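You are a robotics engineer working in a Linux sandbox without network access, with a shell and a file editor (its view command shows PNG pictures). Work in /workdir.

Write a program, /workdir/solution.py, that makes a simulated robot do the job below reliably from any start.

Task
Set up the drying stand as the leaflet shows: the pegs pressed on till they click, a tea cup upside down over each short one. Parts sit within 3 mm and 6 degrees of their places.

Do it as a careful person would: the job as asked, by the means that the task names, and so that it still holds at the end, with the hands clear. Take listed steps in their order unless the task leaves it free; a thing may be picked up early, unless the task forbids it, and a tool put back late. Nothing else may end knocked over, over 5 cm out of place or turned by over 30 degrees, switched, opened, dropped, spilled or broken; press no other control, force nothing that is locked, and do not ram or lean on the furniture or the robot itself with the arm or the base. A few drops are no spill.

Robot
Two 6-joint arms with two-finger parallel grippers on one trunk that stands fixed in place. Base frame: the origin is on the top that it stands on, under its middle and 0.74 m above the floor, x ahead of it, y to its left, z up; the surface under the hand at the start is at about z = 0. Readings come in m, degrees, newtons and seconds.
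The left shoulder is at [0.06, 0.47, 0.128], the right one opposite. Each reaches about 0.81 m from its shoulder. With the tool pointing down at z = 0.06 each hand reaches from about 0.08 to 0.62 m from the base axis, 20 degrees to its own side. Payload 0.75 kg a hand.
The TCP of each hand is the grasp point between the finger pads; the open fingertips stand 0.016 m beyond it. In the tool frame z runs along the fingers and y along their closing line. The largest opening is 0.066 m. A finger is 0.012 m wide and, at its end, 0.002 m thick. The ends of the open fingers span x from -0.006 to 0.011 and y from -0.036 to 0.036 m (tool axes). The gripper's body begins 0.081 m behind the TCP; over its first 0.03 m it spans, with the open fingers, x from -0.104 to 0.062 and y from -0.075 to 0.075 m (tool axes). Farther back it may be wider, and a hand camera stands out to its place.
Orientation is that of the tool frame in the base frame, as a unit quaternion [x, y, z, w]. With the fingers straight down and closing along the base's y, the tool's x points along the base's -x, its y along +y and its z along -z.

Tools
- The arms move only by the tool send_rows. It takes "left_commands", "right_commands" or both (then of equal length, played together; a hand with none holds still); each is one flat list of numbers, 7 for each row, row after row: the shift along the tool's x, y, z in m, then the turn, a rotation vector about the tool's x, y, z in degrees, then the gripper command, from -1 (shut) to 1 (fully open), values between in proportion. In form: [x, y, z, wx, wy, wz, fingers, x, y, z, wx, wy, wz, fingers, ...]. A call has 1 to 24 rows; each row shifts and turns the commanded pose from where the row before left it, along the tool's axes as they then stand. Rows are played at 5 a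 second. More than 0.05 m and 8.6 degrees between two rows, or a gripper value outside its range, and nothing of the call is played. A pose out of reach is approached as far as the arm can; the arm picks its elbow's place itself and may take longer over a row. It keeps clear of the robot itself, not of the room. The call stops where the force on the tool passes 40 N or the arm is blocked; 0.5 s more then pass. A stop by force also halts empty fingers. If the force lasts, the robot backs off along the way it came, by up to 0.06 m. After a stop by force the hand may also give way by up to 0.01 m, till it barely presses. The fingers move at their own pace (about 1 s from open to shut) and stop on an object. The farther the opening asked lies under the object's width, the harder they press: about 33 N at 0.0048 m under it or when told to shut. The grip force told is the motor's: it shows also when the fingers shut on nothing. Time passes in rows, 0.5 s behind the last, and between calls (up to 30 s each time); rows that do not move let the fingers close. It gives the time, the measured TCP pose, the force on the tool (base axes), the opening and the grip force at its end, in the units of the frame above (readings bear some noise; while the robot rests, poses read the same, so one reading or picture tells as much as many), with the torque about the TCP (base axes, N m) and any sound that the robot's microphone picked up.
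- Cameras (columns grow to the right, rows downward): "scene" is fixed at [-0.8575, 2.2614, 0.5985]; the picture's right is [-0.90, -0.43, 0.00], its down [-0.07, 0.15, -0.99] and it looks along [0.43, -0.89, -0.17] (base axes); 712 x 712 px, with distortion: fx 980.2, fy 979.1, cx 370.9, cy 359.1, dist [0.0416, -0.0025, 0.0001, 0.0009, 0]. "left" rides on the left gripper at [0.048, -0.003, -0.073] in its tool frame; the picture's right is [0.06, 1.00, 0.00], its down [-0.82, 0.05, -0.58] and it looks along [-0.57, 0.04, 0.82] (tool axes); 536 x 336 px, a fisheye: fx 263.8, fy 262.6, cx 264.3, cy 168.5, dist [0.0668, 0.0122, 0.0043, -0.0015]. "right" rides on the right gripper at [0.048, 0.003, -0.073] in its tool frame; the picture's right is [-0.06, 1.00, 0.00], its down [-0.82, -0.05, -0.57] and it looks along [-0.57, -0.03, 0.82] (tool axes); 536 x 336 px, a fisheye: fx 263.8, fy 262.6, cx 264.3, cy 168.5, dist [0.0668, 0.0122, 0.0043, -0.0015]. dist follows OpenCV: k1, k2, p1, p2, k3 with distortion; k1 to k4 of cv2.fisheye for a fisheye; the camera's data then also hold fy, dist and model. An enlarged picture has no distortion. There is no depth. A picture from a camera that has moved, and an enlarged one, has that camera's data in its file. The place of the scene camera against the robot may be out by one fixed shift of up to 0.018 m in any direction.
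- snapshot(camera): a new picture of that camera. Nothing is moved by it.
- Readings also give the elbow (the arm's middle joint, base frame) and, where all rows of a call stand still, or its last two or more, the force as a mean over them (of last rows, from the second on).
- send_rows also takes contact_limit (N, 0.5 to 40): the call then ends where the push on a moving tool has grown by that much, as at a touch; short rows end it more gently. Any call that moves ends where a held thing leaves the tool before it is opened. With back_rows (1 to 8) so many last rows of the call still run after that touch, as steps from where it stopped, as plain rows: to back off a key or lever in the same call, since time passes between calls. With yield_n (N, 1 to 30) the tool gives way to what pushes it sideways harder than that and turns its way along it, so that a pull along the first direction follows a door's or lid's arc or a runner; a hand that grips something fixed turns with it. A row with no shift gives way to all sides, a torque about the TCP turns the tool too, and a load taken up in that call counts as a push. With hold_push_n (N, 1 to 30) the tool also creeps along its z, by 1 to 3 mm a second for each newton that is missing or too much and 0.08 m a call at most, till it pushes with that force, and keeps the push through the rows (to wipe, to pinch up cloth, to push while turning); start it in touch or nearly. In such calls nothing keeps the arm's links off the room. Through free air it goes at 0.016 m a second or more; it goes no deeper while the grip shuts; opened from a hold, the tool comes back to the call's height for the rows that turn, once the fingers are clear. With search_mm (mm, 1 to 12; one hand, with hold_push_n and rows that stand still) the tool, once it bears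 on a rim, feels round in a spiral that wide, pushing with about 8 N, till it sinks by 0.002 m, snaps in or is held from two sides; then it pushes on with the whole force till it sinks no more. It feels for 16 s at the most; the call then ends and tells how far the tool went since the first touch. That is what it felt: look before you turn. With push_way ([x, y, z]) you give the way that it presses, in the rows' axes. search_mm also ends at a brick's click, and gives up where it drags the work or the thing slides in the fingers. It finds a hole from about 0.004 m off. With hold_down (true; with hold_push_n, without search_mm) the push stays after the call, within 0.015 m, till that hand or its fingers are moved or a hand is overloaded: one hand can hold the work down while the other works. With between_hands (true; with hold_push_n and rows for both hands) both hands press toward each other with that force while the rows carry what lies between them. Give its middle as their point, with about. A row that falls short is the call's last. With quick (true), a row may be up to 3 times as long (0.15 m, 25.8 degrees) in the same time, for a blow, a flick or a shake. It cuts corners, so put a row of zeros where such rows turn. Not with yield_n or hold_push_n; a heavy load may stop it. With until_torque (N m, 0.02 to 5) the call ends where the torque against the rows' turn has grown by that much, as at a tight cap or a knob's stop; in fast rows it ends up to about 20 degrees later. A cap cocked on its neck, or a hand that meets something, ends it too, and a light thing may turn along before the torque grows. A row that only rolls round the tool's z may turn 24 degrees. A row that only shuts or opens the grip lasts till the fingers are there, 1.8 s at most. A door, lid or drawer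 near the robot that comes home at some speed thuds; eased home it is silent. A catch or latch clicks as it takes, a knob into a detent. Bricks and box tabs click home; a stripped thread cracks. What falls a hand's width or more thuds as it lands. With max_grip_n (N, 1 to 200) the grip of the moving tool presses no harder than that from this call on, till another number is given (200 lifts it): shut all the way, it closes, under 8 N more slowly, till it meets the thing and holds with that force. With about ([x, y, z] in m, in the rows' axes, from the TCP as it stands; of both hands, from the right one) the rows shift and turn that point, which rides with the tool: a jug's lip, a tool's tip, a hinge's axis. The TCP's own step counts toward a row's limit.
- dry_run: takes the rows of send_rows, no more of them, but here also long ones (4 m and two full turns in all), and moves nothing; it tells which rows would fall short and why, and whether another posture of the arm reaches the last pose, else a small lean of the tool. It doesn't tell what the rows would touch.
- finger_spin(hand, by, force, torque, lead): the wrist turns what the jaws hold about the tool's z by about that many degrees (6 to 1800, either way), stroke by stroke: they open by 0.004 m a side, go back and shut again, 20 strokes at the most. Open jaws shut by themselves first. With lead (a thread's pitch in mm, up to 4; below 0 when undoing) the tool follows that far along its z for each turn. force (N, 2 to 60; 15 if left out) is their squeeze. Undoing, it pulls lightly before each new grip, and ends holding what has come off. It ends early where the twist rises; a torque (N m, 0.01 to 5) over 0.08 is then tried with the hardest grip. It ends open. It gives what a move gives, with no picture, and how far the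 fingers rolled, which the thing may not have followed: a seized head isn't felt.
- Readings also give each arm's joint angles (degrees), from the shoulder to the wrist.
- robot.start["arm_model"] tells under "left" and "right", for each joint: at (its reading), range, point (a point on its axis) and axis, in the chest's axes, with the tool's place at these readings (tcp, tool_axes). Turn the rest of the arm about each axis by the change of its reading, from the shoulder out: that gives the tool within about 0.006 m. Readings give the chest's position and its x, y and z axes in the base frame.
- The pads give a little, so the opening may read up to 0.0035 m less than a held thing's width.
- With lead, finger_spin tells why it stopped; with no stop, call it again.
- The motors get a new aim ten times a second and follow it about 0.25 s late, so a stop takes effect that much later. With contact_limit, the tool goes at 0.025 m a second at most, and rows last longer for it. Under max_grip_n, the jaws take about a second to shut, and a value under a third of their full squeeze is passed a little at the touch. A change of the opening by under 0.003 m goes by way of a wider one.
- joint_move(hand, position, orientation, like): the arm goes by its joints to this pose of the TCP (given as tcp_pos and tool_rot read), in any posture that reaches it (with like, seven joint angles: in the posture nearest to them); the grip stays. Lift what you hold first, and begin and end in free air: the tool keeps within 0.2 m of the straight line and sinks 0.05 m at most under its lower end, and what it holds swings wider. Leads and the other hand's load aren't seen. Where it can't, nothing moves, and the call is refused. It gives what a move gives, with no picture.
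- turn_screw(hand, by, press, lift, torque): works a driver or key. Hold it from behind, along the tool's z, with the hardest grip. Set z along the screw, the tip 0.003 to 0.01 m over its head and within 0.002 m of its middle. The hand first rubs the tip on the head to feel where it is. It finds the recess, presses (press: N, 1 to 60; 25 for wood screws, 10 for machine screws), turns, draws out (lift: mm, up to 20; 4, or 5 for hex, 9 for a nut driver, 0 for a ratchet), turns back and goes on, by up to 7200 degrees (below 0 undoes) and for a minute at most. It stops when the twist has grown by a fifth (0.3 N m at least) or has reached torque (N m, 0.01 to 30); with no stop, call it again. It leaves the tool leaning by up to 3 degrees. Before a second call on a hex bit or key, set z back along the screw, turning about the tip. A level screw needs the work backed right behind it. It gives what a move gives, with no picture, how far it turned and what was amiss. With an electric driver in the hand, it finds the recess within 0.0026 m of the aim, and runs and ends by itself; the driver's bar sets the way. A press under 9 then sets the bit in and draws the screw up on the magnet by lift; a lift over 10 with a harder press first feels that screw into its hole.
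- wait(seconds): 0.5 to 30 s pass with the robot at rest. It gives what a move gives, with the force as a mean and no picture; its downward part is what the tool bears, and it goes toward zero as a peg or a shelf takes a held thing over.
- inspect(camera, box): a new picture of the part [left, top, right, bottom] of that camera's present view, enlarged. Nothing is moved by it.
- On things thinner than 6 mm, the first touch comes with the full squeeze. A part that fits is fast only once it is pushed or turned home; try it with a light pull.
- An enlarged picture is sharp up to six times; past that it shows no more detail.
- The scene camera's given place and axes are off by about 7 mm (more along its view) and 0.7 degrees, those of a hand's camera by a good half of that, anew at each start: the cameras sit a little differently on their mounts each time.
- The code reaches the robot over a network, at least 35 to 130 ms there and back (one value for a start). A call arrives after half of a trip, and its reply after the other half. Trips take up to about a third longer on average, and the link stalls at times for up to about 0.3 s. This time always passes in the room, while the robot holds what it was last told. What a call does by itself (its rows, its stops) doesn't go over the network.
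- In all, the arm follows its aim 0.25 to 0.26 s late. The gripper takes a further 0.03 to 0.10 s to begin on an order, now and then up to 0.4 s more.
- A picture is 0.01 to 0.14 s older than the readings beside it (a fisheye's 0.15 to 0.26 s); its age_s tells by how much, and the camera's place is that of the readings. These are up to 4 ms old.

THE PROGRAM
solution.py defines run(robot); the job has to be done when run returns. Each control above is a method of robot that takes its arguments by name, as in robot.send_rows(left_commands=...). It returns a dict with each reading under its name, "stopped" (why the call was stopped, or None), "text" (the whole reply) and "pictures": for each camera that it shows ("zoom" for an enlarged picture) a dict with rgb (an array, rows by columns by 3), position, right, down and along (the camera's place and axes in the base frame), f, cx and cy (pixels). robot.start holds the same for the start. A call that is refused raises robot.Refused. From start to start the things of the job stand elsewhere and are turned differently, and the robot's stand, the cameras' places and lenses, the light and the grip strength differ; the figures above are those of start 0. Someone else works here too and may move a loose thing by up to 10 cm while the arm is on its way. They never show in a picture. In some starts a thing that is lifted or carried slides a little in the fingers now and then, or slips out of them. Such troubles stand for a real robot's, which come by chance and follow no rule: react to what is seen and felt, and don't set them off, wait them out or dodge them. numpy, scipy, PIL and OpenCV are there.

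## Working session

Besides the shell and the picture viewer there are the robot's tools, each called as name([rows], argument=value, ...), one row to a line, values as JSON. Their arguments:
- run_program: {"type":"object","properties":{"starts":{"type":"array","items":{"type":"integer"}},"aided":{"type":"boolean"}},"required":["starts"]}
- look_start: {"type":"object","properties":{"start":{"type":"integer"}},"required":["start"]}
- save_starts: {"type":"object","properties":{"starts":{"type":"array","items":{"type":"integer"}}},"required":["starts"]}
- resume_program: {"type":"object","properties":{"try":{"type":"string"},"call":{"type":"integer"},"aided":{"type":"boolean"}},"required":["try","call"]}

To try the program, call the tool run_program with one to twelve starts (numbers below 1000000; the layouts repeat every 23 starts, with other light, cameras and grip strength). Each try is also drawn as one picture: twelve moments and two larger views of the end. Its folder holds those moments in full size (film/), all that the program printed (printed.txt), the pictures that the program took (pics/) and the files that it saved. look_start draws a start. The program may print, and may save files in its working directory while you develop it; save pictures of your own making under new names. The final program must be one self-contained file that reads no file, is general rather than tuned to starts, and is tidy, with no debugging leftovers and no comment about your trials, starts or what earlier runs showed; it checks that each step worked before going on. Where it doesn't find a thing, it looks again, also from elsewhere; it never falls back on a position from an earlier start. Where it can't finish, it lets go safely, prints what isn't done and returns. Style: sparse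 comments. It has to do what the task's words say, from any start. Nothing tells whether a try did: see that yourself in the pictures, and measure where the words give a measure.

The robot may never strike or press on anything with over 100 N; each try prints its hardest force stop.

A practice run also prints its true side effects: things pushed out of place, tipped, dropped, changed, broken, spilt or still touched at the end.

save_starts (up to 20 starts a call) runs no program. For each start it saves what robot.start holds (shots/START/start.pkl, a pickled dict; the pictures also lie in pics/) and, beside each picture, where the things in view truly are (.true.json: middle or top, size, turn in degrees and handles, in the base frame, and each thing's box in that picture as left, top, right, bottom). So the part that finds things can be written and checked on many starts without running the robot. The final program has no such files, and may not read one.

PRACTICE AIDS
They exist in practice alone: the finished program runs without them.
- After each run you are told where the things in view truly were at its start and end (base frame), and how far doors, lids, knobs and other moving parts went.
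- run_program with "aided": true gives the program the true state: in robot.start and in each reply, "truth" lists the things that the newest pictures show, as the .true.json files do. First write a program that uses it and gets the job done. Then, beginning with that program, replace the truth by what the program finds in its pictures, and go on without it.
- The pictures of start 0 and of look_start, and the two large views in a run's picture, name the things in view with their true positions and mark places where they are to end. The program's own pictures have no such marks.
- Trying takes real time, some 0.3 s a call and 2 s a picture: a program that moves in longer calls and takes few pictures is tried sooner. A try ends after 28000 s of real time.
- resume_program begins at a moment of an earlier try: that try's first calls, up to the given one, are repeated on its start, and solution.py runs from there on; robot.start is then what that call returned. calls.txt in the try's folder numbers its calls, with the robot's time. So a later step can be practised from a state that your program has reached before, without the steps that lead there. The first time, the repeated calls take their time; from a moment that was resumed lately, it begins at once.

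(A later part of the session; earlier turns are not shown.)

```bash
cd /workdir && cat src/30_slab.py src/40_calibration.py src/45_parts.py src/46_boxes.py
```

```text
# ------------------------------------------------------------------ the slab

SLAB_HALF = (0.09, 0.16)
SLAB_TOP = 0.02
SLAB_ROUND = 0.003
FRAME_TOP = 0.0277
STUD_TOP = 0.032
STUDS = [(0.048, 0.117 - 0.078 * i) for i in range(4)]
TALL_STUD = (-0.042, -0.122)
HOOP_FRAMES = [(-0.042, 0.128 - 0.036 * i) for i in range(4)]
HOLDER_FRAME = (-0.042, -0.046)
FRAMES = [(*c, 0.035, 0.011) for c in HOOP_FRAMES] + [(*HOLDER_FRAME, 0.038, 0.031)]


def rectangle(x, y, a, b, z, step, inset):
    """Points along a rectangle's sides and their outward normals."""
    points, normals = [], []
    for s in (1, -1):
        for t in np.linspace(inset - a, a - inset, 2 + int(2 * (a - inset) / step)):
            points.append((x + t, y + s * b, z))
            normals.append((0, s, 0))
        for t in np.linspace(inset - b, b - inset, 2 + int(2 * (b - inset) / step)):
            points.append((x + s * a, y + t, z))
            normals.append((s, 0, 0))
    return np.array(points), np.array(normals, float)


RIMS, RIM_NORMALS = (np.vstack(v) for v in zip(*(rectangle(*f, FRAME_TOP, 0.007, 0.007) for f in FRAMES)))
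EDGES, EDGE_NORMALS = rectangle(0, 0, *np.subtract(SLAB_HALF, SLAB_ROUND), 0.015, 0.006, 0.008)


def spot_slab(view):
    """A rough pose of the slab from the pattern of its white frames, and how well it matches."""
    cell = 0.002
    xs, ys = np.arange(0.1, 0.7, cell), np.arange(-0.55, 0.3, cell)
    grid = np.stack(np.broadcast_arrays(xs[:, None], ys[None], FRAME_TOP), -1)
    uv = view.project(grid)
    seen = view.visible(uv)
    gray = sample(view.colour("gray"), uv)
    stone = cv2.blur(sample(view.colour("stone"), uv) * seen, (11, 11))
    ridge = ramp(gray - cv2.morphologyEx(gray, cv2.MORPH_OPEN, np.ones((5, 5))), 5, 45) * seen * (stone > 0.3)
    ridge = cv2.GaussianBlur(ridge.astype("f4"), (0, 0), 1)
    wood = (sample(view.colour("wood"), uv) * seen).astype("f4")
    signs = np.array([(1, 1), (1, -1), (-1, -1), (-1, 1)])
    best = (-np.inf,)
    for yaw in np.arange(-21, 22, 3) * DEG:
        for scale in (0.94, 1.0, 1.06):
            def corners(x, y, a, b):
                p = (signs * (a, b) + (x, y)) @ rot_z(yaw)[:2, :2].T * scale / cell
                return [np.round((p[:, ::-1] + (100, 75)) * 16).astype(np.int32)]
            lines, body = np.zeros((2, 150, 200), "f4")
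            for frame in FRAMES:
                cv2.polylines(lines, corners(*frame), True, 1, 1, shift=4)
            cv2.fillPoly(body, corners(0, 0, *SLAB_HALF), 1, shift=4)
            lines = cv2.GaussianBlur(lines, (0, 0), 1)
            lines -= cv2.GaussianBlur(lines, (0, 0), 4)
            score = (cv2.matchTemplate(ridge, lines, cv2.TM_CCORR) / scale
                     - 0.01 * cv2.matchTemplate(wood, body, cv2.TM_CCORR))
            _, top, _, (j, i) = cv2.minMaxLoc(score)
            if top > best[0]:
                best = (top, standing(xs[i + 75], ys[j + 100], yaw), scale)
    top, slab, scale = best
    seen_at = view.project(slab(RIMS * (scale, scale, 1)))
    keep = view.inside(seen_at)
    start = slab.inv() * view.pose
    camera = solve_pose(lambda c: (view.lens(c.inv()(RIMS[keep])) - seen_at[keep]).ravel() / 10, start, start,
                        spread(1, 1, 1, 0.03, 0.03, 0.03))[0]
    return camera, top


def slab_marks(view, camera, reach):
    """The frames' rims and the slab's far edges in the picture: model points, pixels and normals."""
    to_camera = camera.inv()
    offsets = np.arange(-reach, reach + 0.01, 0.5)[None]
    ray = EDGES - camera.p
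    ahead = (ray * EDGE_NORMALS).sum(1, keepdims=True)
    touch = EDGE_NORMALS * -ray[:, 2:] + UP * ahead
    points = EDGES + SLAB_ROUND * touch / np.linalg.norm(touch, axis=1, keepdims=True)
    uv, t, n = edge_frames(view, to_camera, points, np.cross(EDGE_NORMALS, UP))
    n *= np.sign(((view.lens(to_camera(points + EDGE_NORMALS * 1e-3)) - uv) * n).sum(1, keepdims=True))
    warm = view.rgb[..., 0] - 0.5 * view.rgb[..., 2]
    shift, height = best_peak(profiles(warm, uv, t, n, offsets + 1) - profiles(warm, uv, t, n, offsets - 1), offsets[0])
    at = uv + n * shift[:, None]
    good = ((height > 6) & (ahead[:, 0] > 0.005) & view.visible(at, 5)
            & (sample(view.colour("stone"), at - 4 * n) > 0.5) & (sample(view.colour("wood"), at + 3.5 * n) > 0.5))
    rims = rim_marks(view, to_camera, RIMS, RIM_NORMALS, reach)
    return [np.vstack(v) for v in zip(rims, (points[good], at[good], n[good]))]


def track_slab(view, prior, prior_info, reaches=(6, 4, 2.5, 2)):
    """The camera's pose in the slab's frame, the picture's information on it and the number of marks that fit."""
    camera, info, fitting = prior, np.zeros((6, 6)), 0
    for reach in reaches:
        points, at, n = slab_marks(view, camera, reach)
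        if len(points) < 8:
            return prior, np.zeros((6, 6)), 0
        sigma = max(0.4, reach / 5)
        camera, info, r = solve_pose(lambda c: ((view.lens(c.inv()(points)) - at) * n).sum(1) / sigma,
                                     camera, prior, prior_info, 3)
        fitting = int((np.abs(r) < 1.5).sum())
    return camera, info, fitting


# --------------------------------------------------------------- calibration

ARM_SPREAD = np.r_[np.array([2, 1, 1, 3, 3, 3]) * DEG, [3 * MM] * 3, [0.4 * DEG] * 3,
                   1 * MM, 1 * MM, 1.5 * MM, 0.25 * DEG, 0.25 * DEG]
READING_NOISE = np.diag(np.square([0.25 * MM] * 3 + [0.06 * DEG] * 3))


class Kinematics:
    """One arm's true geometry: joint zeros, the camera's mount and the seat of its base."""

    def __init__(self, shoulder, mount):
        self.shoulder = shoulder
        self.given_mount = mount
        self.set(np.zeros(len(ARM_SPREAD)))

    def set(self, errors):
        self.errors = errors
        self.zeros = errors[:6]
        self.mount = self.given_mount.plus(errors[6:12])
        tip = rot((*errors[15:17], 0))
        self.base = Pose(self.shoulder + errors[12:15] - tip @ self.shoulder, tip)

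    def tool(self, q):
        return self.base * chain(self.shoulder, q + self.zeros)[0]

    def camera(self, q):
        return self.tool(q) * self.mount

    def joints(self, tool):
        return joints_for(self.shoulder, self.base.inv() * tool) - self.zeros

    def joints_of(self, picture):
        return joints_for(self.shoulder, camera_reading(picture) * self.given_mount.inv())


class Calibration:
    """Fits both arms' errors and the slab's pose to the hand cameras' sightings of the slab."""

    def __init__(self, kinematics):
        self.kinematics = kinematics
        self.sightings = []
        self.slab = None

    def add(self, hand, q, camera, info):
        if self.slab is None:
            rough = self.kinematics[hand].camera(q) * camera.inv()
            self.slab = standing(*rough.p[:2], rough.yaw)
        self.sightings.append((hand, q, camera, np.linalg.inv(np.linalg.inv(info + np.eye(6)) + READING_NOISE)))

    def _set(self, x):
        n = len(ARM_SPREAD)
        for i, hand in enumerate(HANDS):
            self.kinematics[hand].set(x[i * n:(i + 1) * n])
        self.slab = standing(*x[-3:])

    def _misfits(self, x):
        self._set(x)
        to_slab = self.slab.inv()
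        return np.array([(to_slab * self.kinematics[hand].camera(q)).minus(camera)
                         for hand, q, camera, _ in self.sightings])

    def solve(self):
        """Returns each sighting's misfit as a chi-square."""
        x = np.r_[(*(self.kinematics[hand].errors for hand in HANDS), self.slab.p[:2], self.slab.yaw)]
        prior = np.diag(np.r_[np.tile(ARM_SPREAD, 2) ** -2, 0, 0, 0])
        weights = np.array([s[3] for s in self.sightings])
        for softness in (1e6, 1e4, 300, 30, 30):
            r = self._misfits(x)
            jac = np.stack([self._misfits(x + d) - r for d in np.eye(len(x)) * 1e-6], -1) / 1e-6
            chi = np.einsum("ni,nij,nj->n", r, weights, r)
            weighted = np.einsum("nik,nij->nkj", jac, weights / (1 + chi / softness)[:, None, None])
            normal = np.einsum("nkj,njl->kl", weighted, jac) + prior
            x = x - np.linalg.solve(normal, np.einsum("nkj,nj->k", weighted, r) + prior @ x)
        r = self._misfits(x)
        return np.einsum("ni,nij,nj->n", r, weights, r)


class HandView(View):
    """A hand camera's picture, placed by the arm's joint angles, with the fingers masked."""

    def __init__(self, picture, gain, hand, kinematics, q, opening):
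        super().__init__(picture, gain, None)
        self.hand, self.kinematics, self.q, self.opening = hand, kinematics, q, opening
        self.aimed = chain(kinematics.shoulder, q)[0] * kinematics.given_mount
        self.aimed = self.aimed.inv() * camera_reading(picture)
        self.place()

    def place(self):
        self.tool = self.kinematics.tool(self.q)
        self.pose = self.tool * self.kinematics.mount * self.aimed
        self.hidden = self.paint(finger_pieces(self.opening), self.tool, 2 + int(self.focal[0] / 200))


def calibrate(views, kinematics):
    """Sets the arms' errors; returns the slab's pose and how many pictures of each hand agree with it."""
    fit = Calibration(kinematics)
    for hand in HANDS:
        spotted = sorted(((*spot_slab(view), view) for view in views if view.hand == hand), key=lambda s: -s[1])
        for camera, score, view in spotted[:5]:
            camera, info, marks = track_slab(view, camera, spread(*[0.03] * 3, *[0.1] * 3))
            if score > max(35, 0.55 * spotted[0][1]) and marks > 80:
                fit.add(hand, view.q, camera, info)
    for reaches in ((6, 4, 2.5, 2), (4, 2.5, 2), (2.5, 2), None):
        if not fit.sightings:
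            return None, dict.fromkeys(HANDS, 0)
        misfits = fit.solve()
        for view in views:
            view.place()
        if reaches is None:
            return fit.slab, {hand: sum(s[0] == hand and m < 60 for s, m in zip(fit.sightings, misfits)) for hand in HANDS}
        fit.sightings = []
        for view in views:
            camera, info, marks = track_slab(view, fit.slab.inv() * view.pose, spread(*[0.01] * 3, *[0.03] * 3), reaches)
            if marks > 70:
                fit.add(view.hand, view.q, camera, info)


# ------------------------------------------------------------------ the parts

def turned(*profile):
    """A convex body of revolution from (radius, height) pairs in mm."""
    a = np.linspace(0, 2 * np.pi, 48, endpoint=False)
    return np.vstack([np.c_[r * np.cos(a), r * np.sin(a), np.full(len(a), z)] for r, z in profile]) * MM


def block(a, b, low, high, corner, bevel):
    """A box with rounded upright corners and bevelled edges, from half sizes and heights in mm."""
    angle = np.linspace(0, np.pi / 2, 5)
    rings = [(low, bevel), (low + 0.3 * bevel, 0.3 * bevel), (low + bevel, 0),
             (high - bevel, 0), (high - 0.3 * bevel, 0.3 * bevel), (high, bevel)]
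    return np.array([(sx * (a - corner + (corner - less) * np.cos(t)), sy * (b - corner + (corner - less) * np.sin(t)), z)
                     for z, less in rings for sx in (1, -1) for sy in (1, -1) for t in angle]) * MM


def plate(thickness, *profile):
    """An upright plate from (half width, height) pairs in mm."""
    return np.array([(sx * a, sy * thickness / 2, z) for a, z in profile for sx in (1, -1) for sy in (1, -1)]) * MM


def rod(a, b, radius):
    return np.vstack([np.add(end, radius * np.vstack([np.eye(3), -np.eye(3)])) for end in (a, b)]) * MM


class Kind:
    """A sort of thing: its colour, the convex pieces that show it, and upright boxes (mm) that hold it."""

    def __init__(self, name, material, pieces, boxes, core, period=0.0, foot=0.0, count=1):
        self.name, self.material, self.pieces = name, material, pieces
        self.cover = self.seated = pieces
        self.boxes = np.array(boxes) * MM
        self.core = UP * core * MM
        self.period, self.foot, self.count = period, foot, count
        self.height = self.boxes[:, 3].max()
        ring = np.array([(np.cos(t), np.sin(t)) for t in np.arange(12) * 30 * DEG]).round(6)
        lows = [0, *self.boxes[:-1, 3]]
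        self.points = np.array([(*(np.sign(d) * (a - corner, b - corner) + d * corner), z)
                                for (a, b, corner, top), low in zip(self.boxes, lows)
                                for z in np.linspace(low, top, 2 + int((top - low) / 0.025)) for d in ring])


def peg_kind(name, material, height, rim, count):
    pieces = [turned((19.5, rim), (19.5, 2), (11, 11)), turned((10, 11), (7, 17)), turned((7, 11), (7, height - 5), (4, height))]
    return Kind(name, material, pieces, [(19.5, 19.5, 19.5, 5), (15, 15, 15, 13), (8, 8, 8, height)], 6, count=count)


PEG = peg_kind("short peg", "white", 48, 1.6, 4)
TALL_PEG = peg_kind("tall peg", "orange", 110, 0, 1)
CUP = Kind("cup", "green", [turned((27, 0), (26, 20), (24.5, 36), (22.3, 51.5), (18, 60))],
           [(27, 27, 27, 36), (24.5, 24.5, 24.5, 60)], 30, count=4)
HOOP = Kind("hoop", "teal", [block(32, 8, 0, 12, 2, 1)], [(32, 8, 2, 12), (25.5, 2.5, 2.5, 75)], 7, np.pi, count=4)
HOLDER = Kind("spoon holder", "pale", [block(35, 28, 0, 70, 6, 1.8)], [(35, 28, 6, 70)], 35, np.pi)
DIVIDER = Kind("divider", "glossy teal",
               [plate(3, (20.3, 0), (24.3, 4), (24.3, 66)), plate(3, (18, 60), (18, 83), (16.5, 86.5), (13, 88))],
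               [(24.3, 1.5, 1.5, 66), (18, 1.5, 1.5, 88)], 45, np.pi, foot=0.006)
WIRE = [(-23, 0, 12), (-23, 0, 58), (-15, 0, 70), (0, 0, 73), (15, 0, 70), (23, 0, 58), (23, 0, 12)]
HOOP.cover = HOOP.pieces + [rod(a, b, 3) for a, b in zip(WIRE, WIRE[1:])]
HOOP.seated = [block(32, 8, 9, 12, 2, 1)]
HOLDER.seated = [block(35, 28, 12, 70, 6, 1.8)]
DIVIDER.seated = [plate(3, (18, 68), (18, 83), (16.5, 86.5), (13, 88))]
KINDS = (CUP, TALL_PEG, HOOP, DIVIDER, HOLDER, PEG)


class Thing:
    def __init__(self, kind, pose):
        self.kind, self.pose = kind, pose
        self.place = None


def part_marks(view, pieces, material, pose, reach):
    """Where a part's outline shows in a picture: model points, pixels, normals, and how many were in sight."""
    to_camera = view.pose.inv() * pose
    points, tangents = outline(pieces, to_camera, 140)
    uv, t, n = edge_frames(view, to_camera, points, tangents)
    seen = view.visible(uv, 3)
    if seen.sum() < 4:
        return np.zeros((0, 3)), np.zeros((0, 2)), np.zeros((0, 2)), 0
    points, uv, t, n = points[seen], uv[seen], t[seen], n[seen]
    scale = view.focal[0] / norm(to_camera(points.mean(0)))
    reach = max(1.5, reach * scale)
    offsets = np.arange(-reach - 0.5, reach + 0.6, 0.5)[None]
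    likeness = view.colour(material)
    step = np.linalg.norm(profiles(view.rgb, uv, t, n, offsets + 0.8) - profiles(view.rgb, uv, t, n, offsets - 0.8), axis=2)
    inner, outer = (profiles(likeness, uv, t, n, offsets + k)
                    for k in (-max(2, 1.2 * MM * scale), max(2.5, 0.8 * MM * scale)))
    gate = ramp(inner - outer, 0.1, 0.6)
    shift, height = best_peak(step * gate * (1 - 0.3 * (offsets / reach) ** 2), offsets[0])
    at = uv + n * shift[:, None]
    good = (height > 5) & view.visible(at, 3)
    return points[good], at[good], n[good], len(points)


def fit_part(views, pieces, material, prior, prior_info, reaches=(4 * MM, 2 * MM, MM)):
    """A part's pose from its outlines, their information on it, and per view the marks that fit and those in sight."""
    pose, info, tally = prior, np.zeros((6, 6)), np.zeros((len(views), 2))
    for reach in reaches:
        marks = [part_marks(view, pieces, material, pose, reach) for view in views]
        if sum(len(m[0]) for m in marks) < 8:
            return prior, np.zeros((6, 6)), np.array([(0, m[3]) for m in marks]).reshape(-1, 2)
        sigmas = [max(0.5, max(reach / 4, 0.3 * MM) * view.focal[0] / norm(view.pose.p - pose.p)) for view in views]

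        def misfit(p):
            return np.concatenate([((view.project(p(points)) - at) * n).sum(1) / sigma
                                   for view, (points, at, n, _), sigma in zip(views, marks, sigmas)])
        pose, info, r = solve_pose(misfit, pose, prior, prior_info, 3)
        each = np.split(np.abs(r) < 2, np.cumsum([len(m[0]) for m in marks])[:-1])
        tally = np.array([(e.sum(), m[3]) for e, m in zip(each, marks)])
    return pose, info, tally


ON_TABLE = spread(0.02, 0.02, 0.03 * MM, 0.02 * DEG, 0.02 * DEG, 0.5)


# ------------------------------------------------------------------ obstacles
# An obstacle is an upright box with round corners: x, y, yaw, half length, half width, corner, top, slope of the top.

HOLDER_WALLS = np.array([(0, 0, 35, 28, 55), (33.5, 0, 1.5, 28, 70), (-33.5, 0, 1.5, 28, 70),
                         (0, 25, 35, 3, 70), (0, -25, 35, 3, 70)]) * MM


def boxes_of(kind, pose):
    if pose.tilt < 10 * DEG and kind is HOLDER:
        return np.array([(*pose((x, y, 0))[:2], pose.yaw, a, b, 0, pose.p[2] + top, 0) for x, y, a, b, top in HOLDER_WALLS])
    if pose.tilt < 10 * DEG:
        return np.array([(*pose.p[:2], pose.yaw, a, b, corner, pose.p[2] + top, 0) for a, b, corner, top in kind.boxes])
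    points = pose(kind.points)
    return box_round(points[:, :2], points[:, 2].max())


def box_round(points, top, corner=0.0):
    centre, size, angle = cv2.minAreaRect(points.astype("f4"))
    half = np.divide(size, 2)
    return np.array([(*centre, angle * DEG, *half, min(corner, *half), top, 0)])


def clearance(boxes, points, each=False):
    """Each point's distance from the nearest box, or from each."""
    x, y, yaw, a, b, corner, top, slope = np.asarray(boxes, "f4").T[:, :, None]
    px, py, pz = np.asarray(points, "f4").T
    c, s = np.cos(yaw), np.sin(yaw)
    along = (px - x) * c + (py - y) * s
    u, v = np.abs(along) - a + corner, np.abs((py - y) * c - (px - x) * s) - b + corner
    side = np.hypot(np.maximum(u, 0), np.maximum(v, 0)) + np.minimum(np.maximum(u, v), 0) - corner
    over = (pz - top - slope * along) / np.hypot(1, slope)
    apart = np.where((side > 0) & (over > 0) & (slope == 0), np.hypot(side, over), np.maximum(side, over))
    return apart if each else apart.min(0)
```

```bash
cd /workdir && cat src/47_finding.py src/48_room.py t21.py dev/e4.py load.py t29.py
```

```text
# ------------------------------------------------------------- finding things

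CELL = 0.004
TABLE = np.array([(-0.04, -0.8), (0.8, 0.6)])
CELLS = lattice(*(np.arange(a, b, CELL) for a, b in TABLE.T))
FLOOR = np.c_[CELLS, np.zeros(len(CELLS))]
CELLS_SHAPE = tuple(len(np.unique(c)) for c in CELLS.T)


def likeness_map(views, material, z):
    """For each cell of the table, the share of the pictures that show that material at height z; and their number."""
    points = np.c_[CELLS, np.full(len(CELLS), z)].astype("f4")
    total, weight = np.zeros((2, *CELLS_SHAPE), "f4")
    for view in views:
        ray = (points - view.pose.p.astype("f4")).reshape(*CELLS_SHAPE, 3)
        uv = view.lens(ray @ view.pose.R.astype("f4"))
        w = view.visible(uv) * ramp(np.hypot(ray[..., 0], ray[..., 1]), 0.55, 0.3)
        total += sample(view.colour(material), uv) * w
        weight += w
    return total / (weight + 0.1), weight


def views_of(views, point, most=7):
    sees = [v for v in views if norm(v.pose.p - point) < 0.55 and v.visible(v.project(point[None]), 5)[0]]
    return sorted(sees, key=lambda v: norm(v.pose.p - point))[:most]


def match(views, kind, rest, place, span=0.015):
    """The pose near place whose outlines best part the thing's colour from the rest, and that contrast."""
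    period = kind.period if rest.tilt < 0.1 else 2 * np.pi
    steps = np.arange(-span, span + 1e-6, 0.003)
    shifts = lattice(steps, steps, [0])
    maps = [(cv2.dilate(v.colour(kind.material), np.ones((3, 3))), v.colour(kind.material)) for v in views]
    best = (0.0, standing(*place) * rest)
    for yaw in np.arange(0, period or 1e-6, 12 * DEG):
        pose = standing(*place, yaw) * rest
        total, count = np.zeros((2, len(shifts)))
        for view, (grown, plain) in zip(views, maps):
            to_camera = view.pose.inv() * pose
            points, tangents = outline(kind.pieces, to_camera, 40)
            n = edge_frames(view, to_camera, points, tangents)[2] * view.focal[0] * 0.003 / norm(to_camera.p)
            uv = view.project(pose(points) + shifts[:, None])
            seen = view.visible(uv + n)
            total += ((sample(grown, uv - 0.6 * n) - sample(plain, uv + 1.2 * n)) * seen).sum(1)
            count += seen.sum(1)
        score = total / (count + 15)
        if score.max() > best[0]:
            best = (score.max(), pose.moved(*shifts[score.argmax()]))
    return best


def find(views, kind, rest, allowed, count):
    """Up to count things of a kind that lie on the table as rest says, among the allowed cells: (quality, pose)."""
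    corners = rest(np.vstack(kind.pieces))
    z = rest(kind.core)[2]
    likely = likeness_map(views, kind.material, z)[0] ** 2 * allowed.reshape(CELLS_SHAPE)
    size = np.clip(np.ptp(corners[:, :2], axis=0).max() / 6 / CELL, 1.5, 3)
    found, open_cells = [], allowed.copy()
    for _ in range(count + 7):
        peaks = cv2.GaussianBlur(likely, (0, 0), size).ravel() * open_cells
        if len(found) == count or peaks.max() < 0.04:
            break
        place = CELLS[peaks.argmax()]
        near = views_of(views, np.r_[place, z])
        contrast, pose = match(near, kind, rest, place)
        if contrast > 0.2 and norm(pose.p[:2] - rest.p[:2] - place) > 0.013:
            contrast, pose = match(near, kind, rest, pose.p[:2] - rest.p[:2])
        pose, _, tally = fit_part(near, kind.pieces, kind.material, pose, ON_TABLE)
        quality = (contrast + tally[:, 0].sum() / (tally[:, 1].sum() + 40)) / 2
        open_cells &= np.linalg.norm(CELLS - place, axis=1) > 0.015
        print("  ", kind.name, place, round(contrast, 2), round(quality, 2), len(near)) if VERBOSE else None
        if quality > 0.5 and all(norm(pose.p - other.p) > 0.015 for _, other in found):
            found.append((quality, pose))
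            likely[(clearance(boxes_of(kind, pose), FLOOR) < 0.012).reshape(CELLS_SHAPE)] = 0
    return found


VERBOSE = False


# ------------------------------------------------------------------- the room

ROBOT_BOXES = np.array([(0, side * 0.47, 0, 0.168, 0.106, 0.085, 0.025, 0) for side in (1, -1)]
                       + [(0.06, side * 0.47, 0, 0.065, 0.065, 0.06, 0.17, 0) for side in (1, -1)]
                       + [(0, 0, 0, 0.058, 0.058, 0.058, 0.045, 0), (-0.015, 0, 0, 0.055, 0.04, 0.035, 0.7, 0)])
LEAFLET_DEPTH, LEAFLET_HEIGHT = 0.146, 0.265
FOREIGN_HEIGHT = 0.115


def slab_boxes(slab):
    local = ([(0, 0, *SLAB_HALF, SLAB_ROUND, SLAB_TOP)] + [(x, y, a + 0.0015, b + 0.0015, 0.002, FRAME_TOP) for x, y, a, b in FRAMES]
             + [(*stud, 0.005, 0.005, 0.005, STUD_TOP) for stud in STUDS + [TALL_STUD]])
    return np.array([(*slab((x, y, 0))[:2], slab.yaw, *rest, 0) for x, y, *rest in local])


def patches(mask):
    count, labels = cv2.connectedComponents(mask.astype(np.uint8))
    return [CELLS[labels.ravel() == i] for i in range(1, count)]


def within(boxes, margin):
    return np.any([clearance([box], FLOOR) < margin for box in boxes], 0)


def leaflet_boxes(cells):
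    """A leaflet that leans back from the front edge of its footprint."""
    ys = np.unique(cells[:, 1])
    front = np.array([cells[cells[:, 1] == y, 0].min() for y in ys]) - CELL / 2
    part = np.abs(front - np.median(front)) < 0.025
    part[:3] = part[-3:] = False
    yaw = -np.arctan(np.polyfit(ys[part], front[part], 1)[0]) if part.sum() > 25 else 0.0
    turned_cells = cells @ rot_z(yaw)[:2, :2]
    edge = np.median((np.c_[front, ys] @ rot_z(yaw)[:2, :2])[:, 0])
    middle, half = turned_cells[:, 1].min() + np.ptp(turned_cells[:, 1]) / 2, np.ptp(turned_cells[:, 1]) / 2 + CELL
    d, h = LEAFLET_DEPTH / 2, LEAFLET_HEIGHT
    return [(*(rot_z(yaw) @ (edge + x, middle, 0))[:2], yaw, d, half, 0, top, slope)
            for x, top, slope in ((d, h / 2, h / LEAFLET_DEPTH), (3 * d, h, 0))]


def ground(views):
    """Which cells of the table are taken, and which are bare."""
    share, weight = likeness_map(views, "other", 0.003)
    taken = share * (weight + 0.1) / (weight + 1e-6) > 0.85
    return taken & (weight > 0.3), ~taken & (weight > 0.3)


def find_room(views, slab):
    """Boxes for the walls, the robot, the leaflets and other large things."""
    taken, bare = ground(views)
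    xs, ys = (np.unique(c) for c in CELLS.T)
    back = xs[bare[:, (ys > -0.6) & (ys < 0.35)].mean(1) > 0.1].max()
    right = ys[bare[(xs > 0.15) & (xs < 0.65)].mean(0) > 0.2].min()
    boxes = [(back + 0.2, 0, 0, 0.2, 2, 0, 2, 0), (0, right - 0.2, 0, 2, 0.2, 0, 2, 0), *ROBOT_BOXES]
    taken &= ~within([*boxes, slab_boxes(slab)[0]], 0.008).reshape(CELLS_SHAPE)
    gapless = cv2.morphologyEx(taken.astype(np.uint8), cv2.MORPH_CLOSE, np.ones((3, 3)))
    for cells in patches(cv2.morphologyEx(gapless, cv2.MORPH_OPEN, np.ones((23, 23)), borderValue=0)):
        if cells[:, 0].max() > back - 0.1:
            boxes += leaflet_boxes(cells)
        else:
            boxes += list(box_round(cells, FOREIGN_HEIGHT))
    return np.array(boxes)


def find_foreign(views, known):
    """Boxes for whatever else stands on the table. The chrome tap mirrors the wood: only its dome stands out."""
    open_cells = (~within(known, 0.012) & (CELLS[:, 0] > 0.03)).reshape(CELLS_SHAPE)
    boxes = [box_round(cells, LEAFLET_HEIGHT if np.ptp(cells[:, 0]) > 0.15 else FOREIGN_HEIGHT, 0.02)[0]
             for cells in patches(ground(views)[0] & open_cells) if len(cells) > 20]
    open_cells &= ~within([*known, *boxes], 0.015).reshape(CELLS_SHAPE) & (CELLS[:, 1] > 0.1).reshape(CELLS_SHAPE)
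    domes = cv2.GaussianBlur((likeness_map(views, "other", 0.032)[0] * open_cells) ** 2, (0, 0), 1.5)
    if domes.max() > 0.4:
        x, y = CELLS[domes.argmax()]
        boxes += [(x, y, 0, 0.02, 0.02, 0.02, 0.04, 0), (x + 0.033, y, 0, 0.043, 0.013, 0.01, 0.156, 0)]
    return np.reshape(boxes, (-1, 8))


def stand_box(divider):
    return (*divider.p[:2], divider.yaw, 0.021, 0.026, 0.002, 0.021, 0)
exec(open('t14.py').read().split("if __name__")[0])
cv2.setNumThreads(1)
VERBOSE=len(sys.argv)==2
def draw_boxes(im,boxes,col):
    for x,y,yaw,a,b,c,top,sl in boxes:
        P=standing(x,y,yaw)(np.array([(a,b,0),(a,-b,0),(-a,-b,0),(-a,b,0)]))
        cv2.polylines(im,[np.round(px(P)*8).astype(np.int32)],True,col,1,cv2.LINE_AA,3)
for st in map(int,sys.argv[1:]):
    arms,K,views,gains,slab,L=load_survey(st); t=time.process_time(); found=[]; o=''
    room=find_room(views,slab)
    ok=~within([*room,slab_boxes(slab)[0]],0.01)&(CELLS[:,1]<0.42)&(CELLS[:,0]>0)
    B=[]; T=[]
    for kind in KINDS:
        F=find(views,kind,Pose((0,0,kind.foot)),ok,kind.count)
        for q,pose in F: found.append((kind.name,pose.p,pose.R)); T.append(Thing(kind,pose)); B+=list(boxes_of(kind,pose)); ok&=~within(boxes_of(kind,pose),0.005)
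        o+=' %s %d %.2f'%(kind.name[:5],len(F),min([f[0] for f in F]+[9]))
    stand=[stand_box(t.pose) for t in T if t.kind is DIVIDER]
    foreign=find_foreign([v.without(T) for v in views],[*room,slab_boxes(slab)[0],*B,*stand]); tap=foreign[-2:]
    print(st,'%.0fs'%(time.process_time()-t),o,'walls %.3f %.3f'%(room[0,0]-.2,room[1,1]+.2),len(foreign),tap[:1,:3],flush=True); pickle.dump(found,open(f'tmp/found{st}.pkl','wb'))
    pickle.dump(np.vstack([room,foreign,*stand]),open(f'tmp/room{st}.pkl','wb'))
    im=mosaic(views); draw_boxes(im,room,(255,0,0)); draw_boxes(im,B+stand,(0,0,255)); draw_boxes(im,foreign,(255,0,255)); draw_boxes(im,tap,(0,255,0)); cv2.imwrite(f'tmp/m{st}.png',im)
LOOKS = {
    "right": [(0.34, -0.42, 0.16, 80, 30, 0), (0.46, -0.35, 0.27, 60, 30, -15), (0.37, -0.2, 0.19, 140, -20, 15),
              (0.4, -0.18, 0.18, 160, 30, 0), (0.33, -0.01, 0.26, 90, 30, 0), (0.23, 0.01, 0.16, 10, 30, 15),
              (0.25, -0.13, 0.17, -20, 30, 15), (0.29, -0.07, 0.19, -50, -20, -15), (0.24, -0.12, 0.19, -70, -20, 0),
              (0.3, -0.32, 0.26, -60, 30, 0), (0.41, -0.28, 0.24, -90, -10, 0), (0.28, -0.46, 0.3, -100, -20, 0),
              (0.31, -0.59, 0.28, 0, -20, 0), (0.46, -0.53, 0.28, 90, -20, 0)],
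    "left": [(0.31, 0.24, 0.26, 30, -10, 0), (0.27, 0.11, 0.26, 30, -20, 0), (0.22, 0.09, 0.23, 0, 30, 0),
             (0.19, 0.01, 0.23, -10, -10, -15), (0.38, 0.12, 0.24, -70, 30, 15), (0.41, 0.08, 0.25, -80, 30, -15),
             (0.37, 0.11, 0.24, -160, 30, 15), (0.33, 0.09, 0.22, 170, -20, -15), (0.21, 0.38, 0.28, -110, -20, 0),
             (0.49, 0.42, 0.25, -90, 0, 0)]}
PARK={'left':Pose((0.3,0.47,0.28),tool_axes(0)),'right':Pose((0.3,-0.5,0.26),tool_axes(0))}
def run(robot):
    arms={h:Arm(robot,h) for h in HANDS}
    def go(a,T):
        s=a.tool; z=max(s.p[2],T.p[2])
        for k in range(8):
            s1,T1=a.at_height(s,z),a.at_height(T,z); mid=a.swing(s1,T1)
            low=min(a.kinematics.tool(q).p[2] for q in mid)
            if low>=max(s.p[2],T.p[2])-0.015: break
            z+=0.02
        path=(a.line(s,s1) if z>s.p[2]+0.01 else [])+mid+(a.line(T1,T) if z>T.p[2]+0.001 else [])
        st=a.follow(path,still=2)
        print(' ',a.hand,a.reply['time_s'],st,np.round(a.tool.minus(T)*([1e3]*3+[57.3]*3),1),np.round((a.aim-a.q)/DEG,2))
    for a in arms.values():
        q=a.q; a.sync(); print(' ',a.reply['time_s'],np.round((a.q-q)/DEG,2))
    a=arms['left']; go(a,a.at_height(a.tool,max(0.28,a.tool.p[2]))); go(a,PARK['left'])
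    for h in ('right','left'):
        a=arms[h]
        for x,y,z,hd,le,ro in LOOKS[h]:
            go(a,Pose((x,y,z),tool_axes(hd*DEG,le*DEG,ro*DEG))); robot.snapshot(camera=h)
        go(a,PARK[h])
import glob, pickle, os, sys, time, json
for _f in sorted(glob.glob('/workdir/src/*.py')): exec(compile(open(_f).read(),_f,'exec'))
from montage import montage
np.set_printoptions(precision=2,suppress=True,linewidth=170)
SH={'left':np.array([0.06,0.47,0.128]),'right':np.array([0.06,-0.47,0.128])}
def bgr(v): return np.clip(v.rgb[...,::-1],0,255).astype(np.uint8).copy()
def dots(im,uv,col=(0,0,255),r=0.8):
    for u in uv:
        if np.all(np.abs(u)<5000): cv2.circle(im,tuple(np.round(u*16).astype(int)),int(r*16),col,-1,cv2.LINE_AA,4)
    return im
MO={'left':Pose([0.04769,-0.00333,-0.07374],rot(np.radians([-28.039,-26.5,83.698]))),'right':Pose([0.04785,0.00287,-0.07302],rot(np.radians([-26.84,-28.573,90.281])))}
def readlog(path):
    out=[]
    with open(path if path.endswith('.pkl') else path+'/log.pkl','rb') as f:
        while True:
            try: out.append(pickle.load(f))
            except (EOFError,pickle.UnpicklingError): return out
class Stub:
    def __init__(s,start): s.start=start
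def survey_dir(st): return sorted(glob.glob(f'/workdir/runs/00[89]_start{st}')+glob.glob(f'/workdir/runs/010_start{st}'))[0]
def load_survey(st,cal=True):
    L=readlog(survey_dir(st)); arms={h:Arm(Stub(L[0][2]),h) for h in HANDS}; K={h:arms[h].kinematics for h in HANDS}
    pics=[(kw['camera'],r['pictures'][kw['camera']]) for n,kw,r in L if n=='snapshot']
    gains={h:white_balance([p for g,p in pics if g==h]) for h in HANDS}
    slab=None
    if cal:
        c=pickle.load(open(f'/workdir/tmp/cal{st}.pkl','rb')); slab=Pose(*c['slab'])
        for h in HANDS: K[h].set(c[h])
    views=[HandView(p,gains[h],h,K[h],K[h].joints_of(p),0.066) for h,p in pics]
    return arms,K,views,gains,slab,L
def load_found(st):
    KN={k.name:k for k in KINDS}
    return [(KN[n],Pose(p,R)) for n,p,R in pickle.load(open(f'/workdir/tmp/found{st}.pkl','rb'))]
def crop(v,im,p,half=0.07,size=200):
    u=v.project(p[None])[0]; r=half*v.focal[0]/norm(v.pose.p-p); s=size/2/r
    return cv2.warpAffine(im,np.array([[s,0,size/2-s*u[0]],[0,s,size/2-s*u[1]]]),(size,size),flags=cv2.INTER_CUBIC)
def reading(r,h): return Pose(r[h+'_tcp_pos'],Rotation.from_quat(r[h+'_tool_rot']).as_matrix())
def moves_of(L):
    cmd={}; q={h:joints_for(SH[h],reading(L[0][2],h)) for h in HANDS}; out=[]
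    for i,(n,kw,r) in enumerate(L):
        if isinstance(r,str): continue
        if n=='joint_move':
            h=kw['hand']; cmd[h]=Pose(kw['position'],Rotation.from_quat(kw['orientation']).as_matrix()); q[h]=joints_for(SH[h],reading(r,h))
        if n=='send_rows':
            h='left' if 'left_commands' in kw else 'right'; A=[joints_for(SH[h],cmd[h])]
            for row in np.reshape(kw[h+'_commands'],(-1,7)):
                cmd[h]=cmd[h]*Pose(row[:3],rot(row[3:6]*DEG)); A.append(joints_for(SH[h],cmd[h]))
            q1=joints_for(SH[h],reading(r,h))
            out.append(dict(i=i,h=h,A=np.array(A),q0=q[h],q1=q1,stop=r['stopped'],r=r)); q[h]=q1
            if r['stopped']: cmd[h]=reading(r,h)
    return out
def levers(q):
    t,P,_=chain(np.zeros(3),np.r_[0,q[1:]]); return P[2][0],P[3][0]-P[2][0],t.p[0]-P[3][0]
KN={k.name:k for k in KINDS}
def load_run(d):
    """records with their views"""
    st=int(d.split('start')[-1]); L=readlog(d); arms={h:Arm(Stub(L[0][2]),h) for h in HANDS}
    if os.path.exists(d+'/state.pkl'): c=pickle.load(open(d+'/state.pkl','rb')); gains=c['gains']
    else: c=pickle.load(open(f'/workdir/tmp/cal{st}.pkl','rb')); gains=pickle.load(open(f'/workdir/tmp/gains{st}.pkl','rb'))
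    for h in HANDS: arms[h].kinematics.set(c[h])
    pics=[(kw['camera'],r['pictures'][kw['camera']]) for n,kw,r in L if n=='snapshot']
    Q=np.array([arms[h].kinematics.joints_of(p) for h,p in pics]); out=[]
    for name,kind,pose,h,q,opening in readlog(d+'/rec.pkl'):
        i=np.abs(Q-q).sum(1).argmin(); out.append((name,KN[kind],Pose(*pose),HandView(pics[i][1],gains[h],h,arms[h].kinematics,q,opening)))
    return out,Pose(*c['slab'])
def overlay(v,kind,pose,gain=1.3):
    im=np.clip(bgr(v)*gain,0,255).astype(np.uint8); tc=v.pose.inv()*pose
    return dots(im,v.lens(tc(outline(kind.pieces,tc,60)[0])),r=0.7)
exec(open('load.py').read())
R,slab=load_run(sys.argv[1]); idx=list(map(int,sys.argv[2:]))
n=-1; ims=[]; lab=[]
for name,kind,pose,v in R:
    n+=name=='pick'
    if n in idx and name in('pick','held','placed') and not (name=='held' and lab[-1].endswith('held')): ims.append(overlay(v,kind,pose)); lab.append('%d %s'%(n,name))
montage(ims,'tmp/a.png',3,1,lab)
```

run_program(starts=[13,4])

```text
start 13: the program ran to its end; ended at 811 s after 625 calls; force stops 0; side effects: none; picture: runs/012_start13/film.png
truly, at the start (base frame, m): 
truly, at the end (base frame, m): stone slab middle [0.379, -0.2, 0.016], turned -89.0 degrees; small tea cup middle [0.423, -0.082, 0.05], turned -139.0 degrees; saucer hoop middle [0.337, -0.18, 0.058], turned 91.0 degrees; small tea cup middle [0.429, -0.316, 0.05], turned 162.0 degrees; saucer hoop middle [0.335, -0.145, 0.058], turned 91.0 degrees; small tea cup middle [0.377, -0.495, 0.03], turned 108.0 degrees; saucer hoop middle [0.334, -0.073, 0.058], turned 92.0 degrees; small tea cup middle [0.429, -0.236, 0.05], turned 163.0 degrees; saucer hoop middle [0.335, -0.108, 0.058], turned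 -89.0 degrees; spoon holder middle [0.338, -0.247, 0.055], turned -89.0 degrees; teal divider middle [0.338, -0.247, 0.068], turned 1.0 degrees; short peg middle [0.426, -0.159, 0.045], turned -88.0 degrees; tall flask peg middle [0.343, -0.321, 0.085], turned 25.0 degrees; clear housing middle [0.338, 0.345, 0.049], turned 90.0 degrees; swan neck spout middle [0.286, 0.26, 0.078], turned 0.0 degrees; filter leaflet middle [0.606, 0.59, 0.133], turned -90.0 degrees
short peg right cost 0.0 lean 0 turn 0 [ 0.229 -0.043  0.   ]
cup right cost 0.2 lean 12 turn 0 [ 0.338 -0.427  0.   ]
cup right cost 0.0 lean 0 turn 0 [ 0.45  -0.422  0.   ]
cup right cost 0.0 lean 0 turn 0 [ 0.567 -0.493  0.   ]
cup right cost 0.0 lean 0 turn 0 [ 0.253 -0.517  0.   ]
hoop right cost 1.9 lean 35 turn 90 [0.233 0.152 0.   ]
hoop right cost 0.9 lean -15 turn 90 [ 0.421 -0.001  0.   ]
hoop right cost 2.9 lean 24 turn 90 [0.39  0.042 0.   ]
hoop left cost 0.7 lean 24 turn 90 [0.364 0.151 0.   ]
spoon holder right cost 0.1 lean 0 turn 0 [ 0.245 -0.428  0.   ]
divider right cost 0.0 lean 0 turn 0 [ 0.128 -0.002  0.006]
tall peg right cost 0.0 lean 0 turn 0 [ 0.242 -0.307  0.   ]
real 1140 s, cpu 35 s

start 4: the program ran to its end; ended at 720 s after 517 calls; force stops 0; side effects: none; picture: runs/012_start4/film.png
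truly, at the start (base frame, m): 
truly, at the end (base frame, m): stone slab middle [0.352, -0.149, 0.016], turned -91.0 degrees; small tea cup middle [0.402, -0.032, 0.05], turned 173.0 degrees; saucer hoop middle [0.311, -0.056, 0.058], turned 89.0 degrees; small tea cup middle [0.4, -0.265, 0.05], turned -159.0 degrees; saucer hoop middle [0.311, -0.092, 0.058], turned -91.0 degrees; small tea cup middle [0.401, -0.109, 0.05], turned -160.0 degrees; saucer hoop middle [0.312, -0.02, 0.058], turned -91.0 degrees; small tea cup middle [0.4, -0.187, 0.05], turned 27.0 degrees; saucer hoop middle [0.31, -0.128, 0.058], turned -91.0 degrees; spoon holder middle [0.309, -0.194, 0.055], turned 89.0 degrees; teal divider middle [0.309, -0.194, 0.068], turned -1.0 degrees; tall flask peg middle [0.319, -0.247, 0.079], turned -37.0 degrees; clear housing middle [0.288, 0.395, 0.049], turned 90.0 degrees; clear housing middle [0.383, 0.395, 0.049], turned 90.0 degrees; clear housing middle [0.193, 0.395, 0.049], turned 90.0 degrees; swan neck spout middle [0.236, 0.31, 0.078], turned 0.0 degrees
.   ]
short peg right cost 0.0 lean 0 turn 0 [ 0.186 -0.03   0.   ]
cup right cost 0.2 lean 12 turn 0 [ 0.258 -0.379  0.   ]
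cup right cost 0.0 lean 0 turn 0 [ 0.38  -0.368  0.   ]
cup right cost 0.0 lean 0 turn 0 [ 0.484 -0.44   0.   ]
cup right cost 0.2 lean 0 turn 0 [ 0.214 -0.479  0.   ]
hoop left cost 3.6 lean -28 turn 90 [0.476 0.125 0.   ]
hoop left cost 1.2 lean 24 turn 90 [0.405 0.067 0.   ]
hoop left cost 0.6 lean -15 turn 90 [0.268 0.214 0.   ]
hoop left cost 0.1 lean 12 turn 90 [0.446 0.221 0.   ]
spoon holder right cost 0.2 lean 0 turn 0 [ 0.177 -0.131  0.   ]
divider right cost 5.0 lean 35 turn 90 [0.18  0.164 0.006]
tall peg right cost 0.0 lean 0 turn 0 [ 0.326 -0.472  0.   ]
real 979 s, cpu 36 s
```

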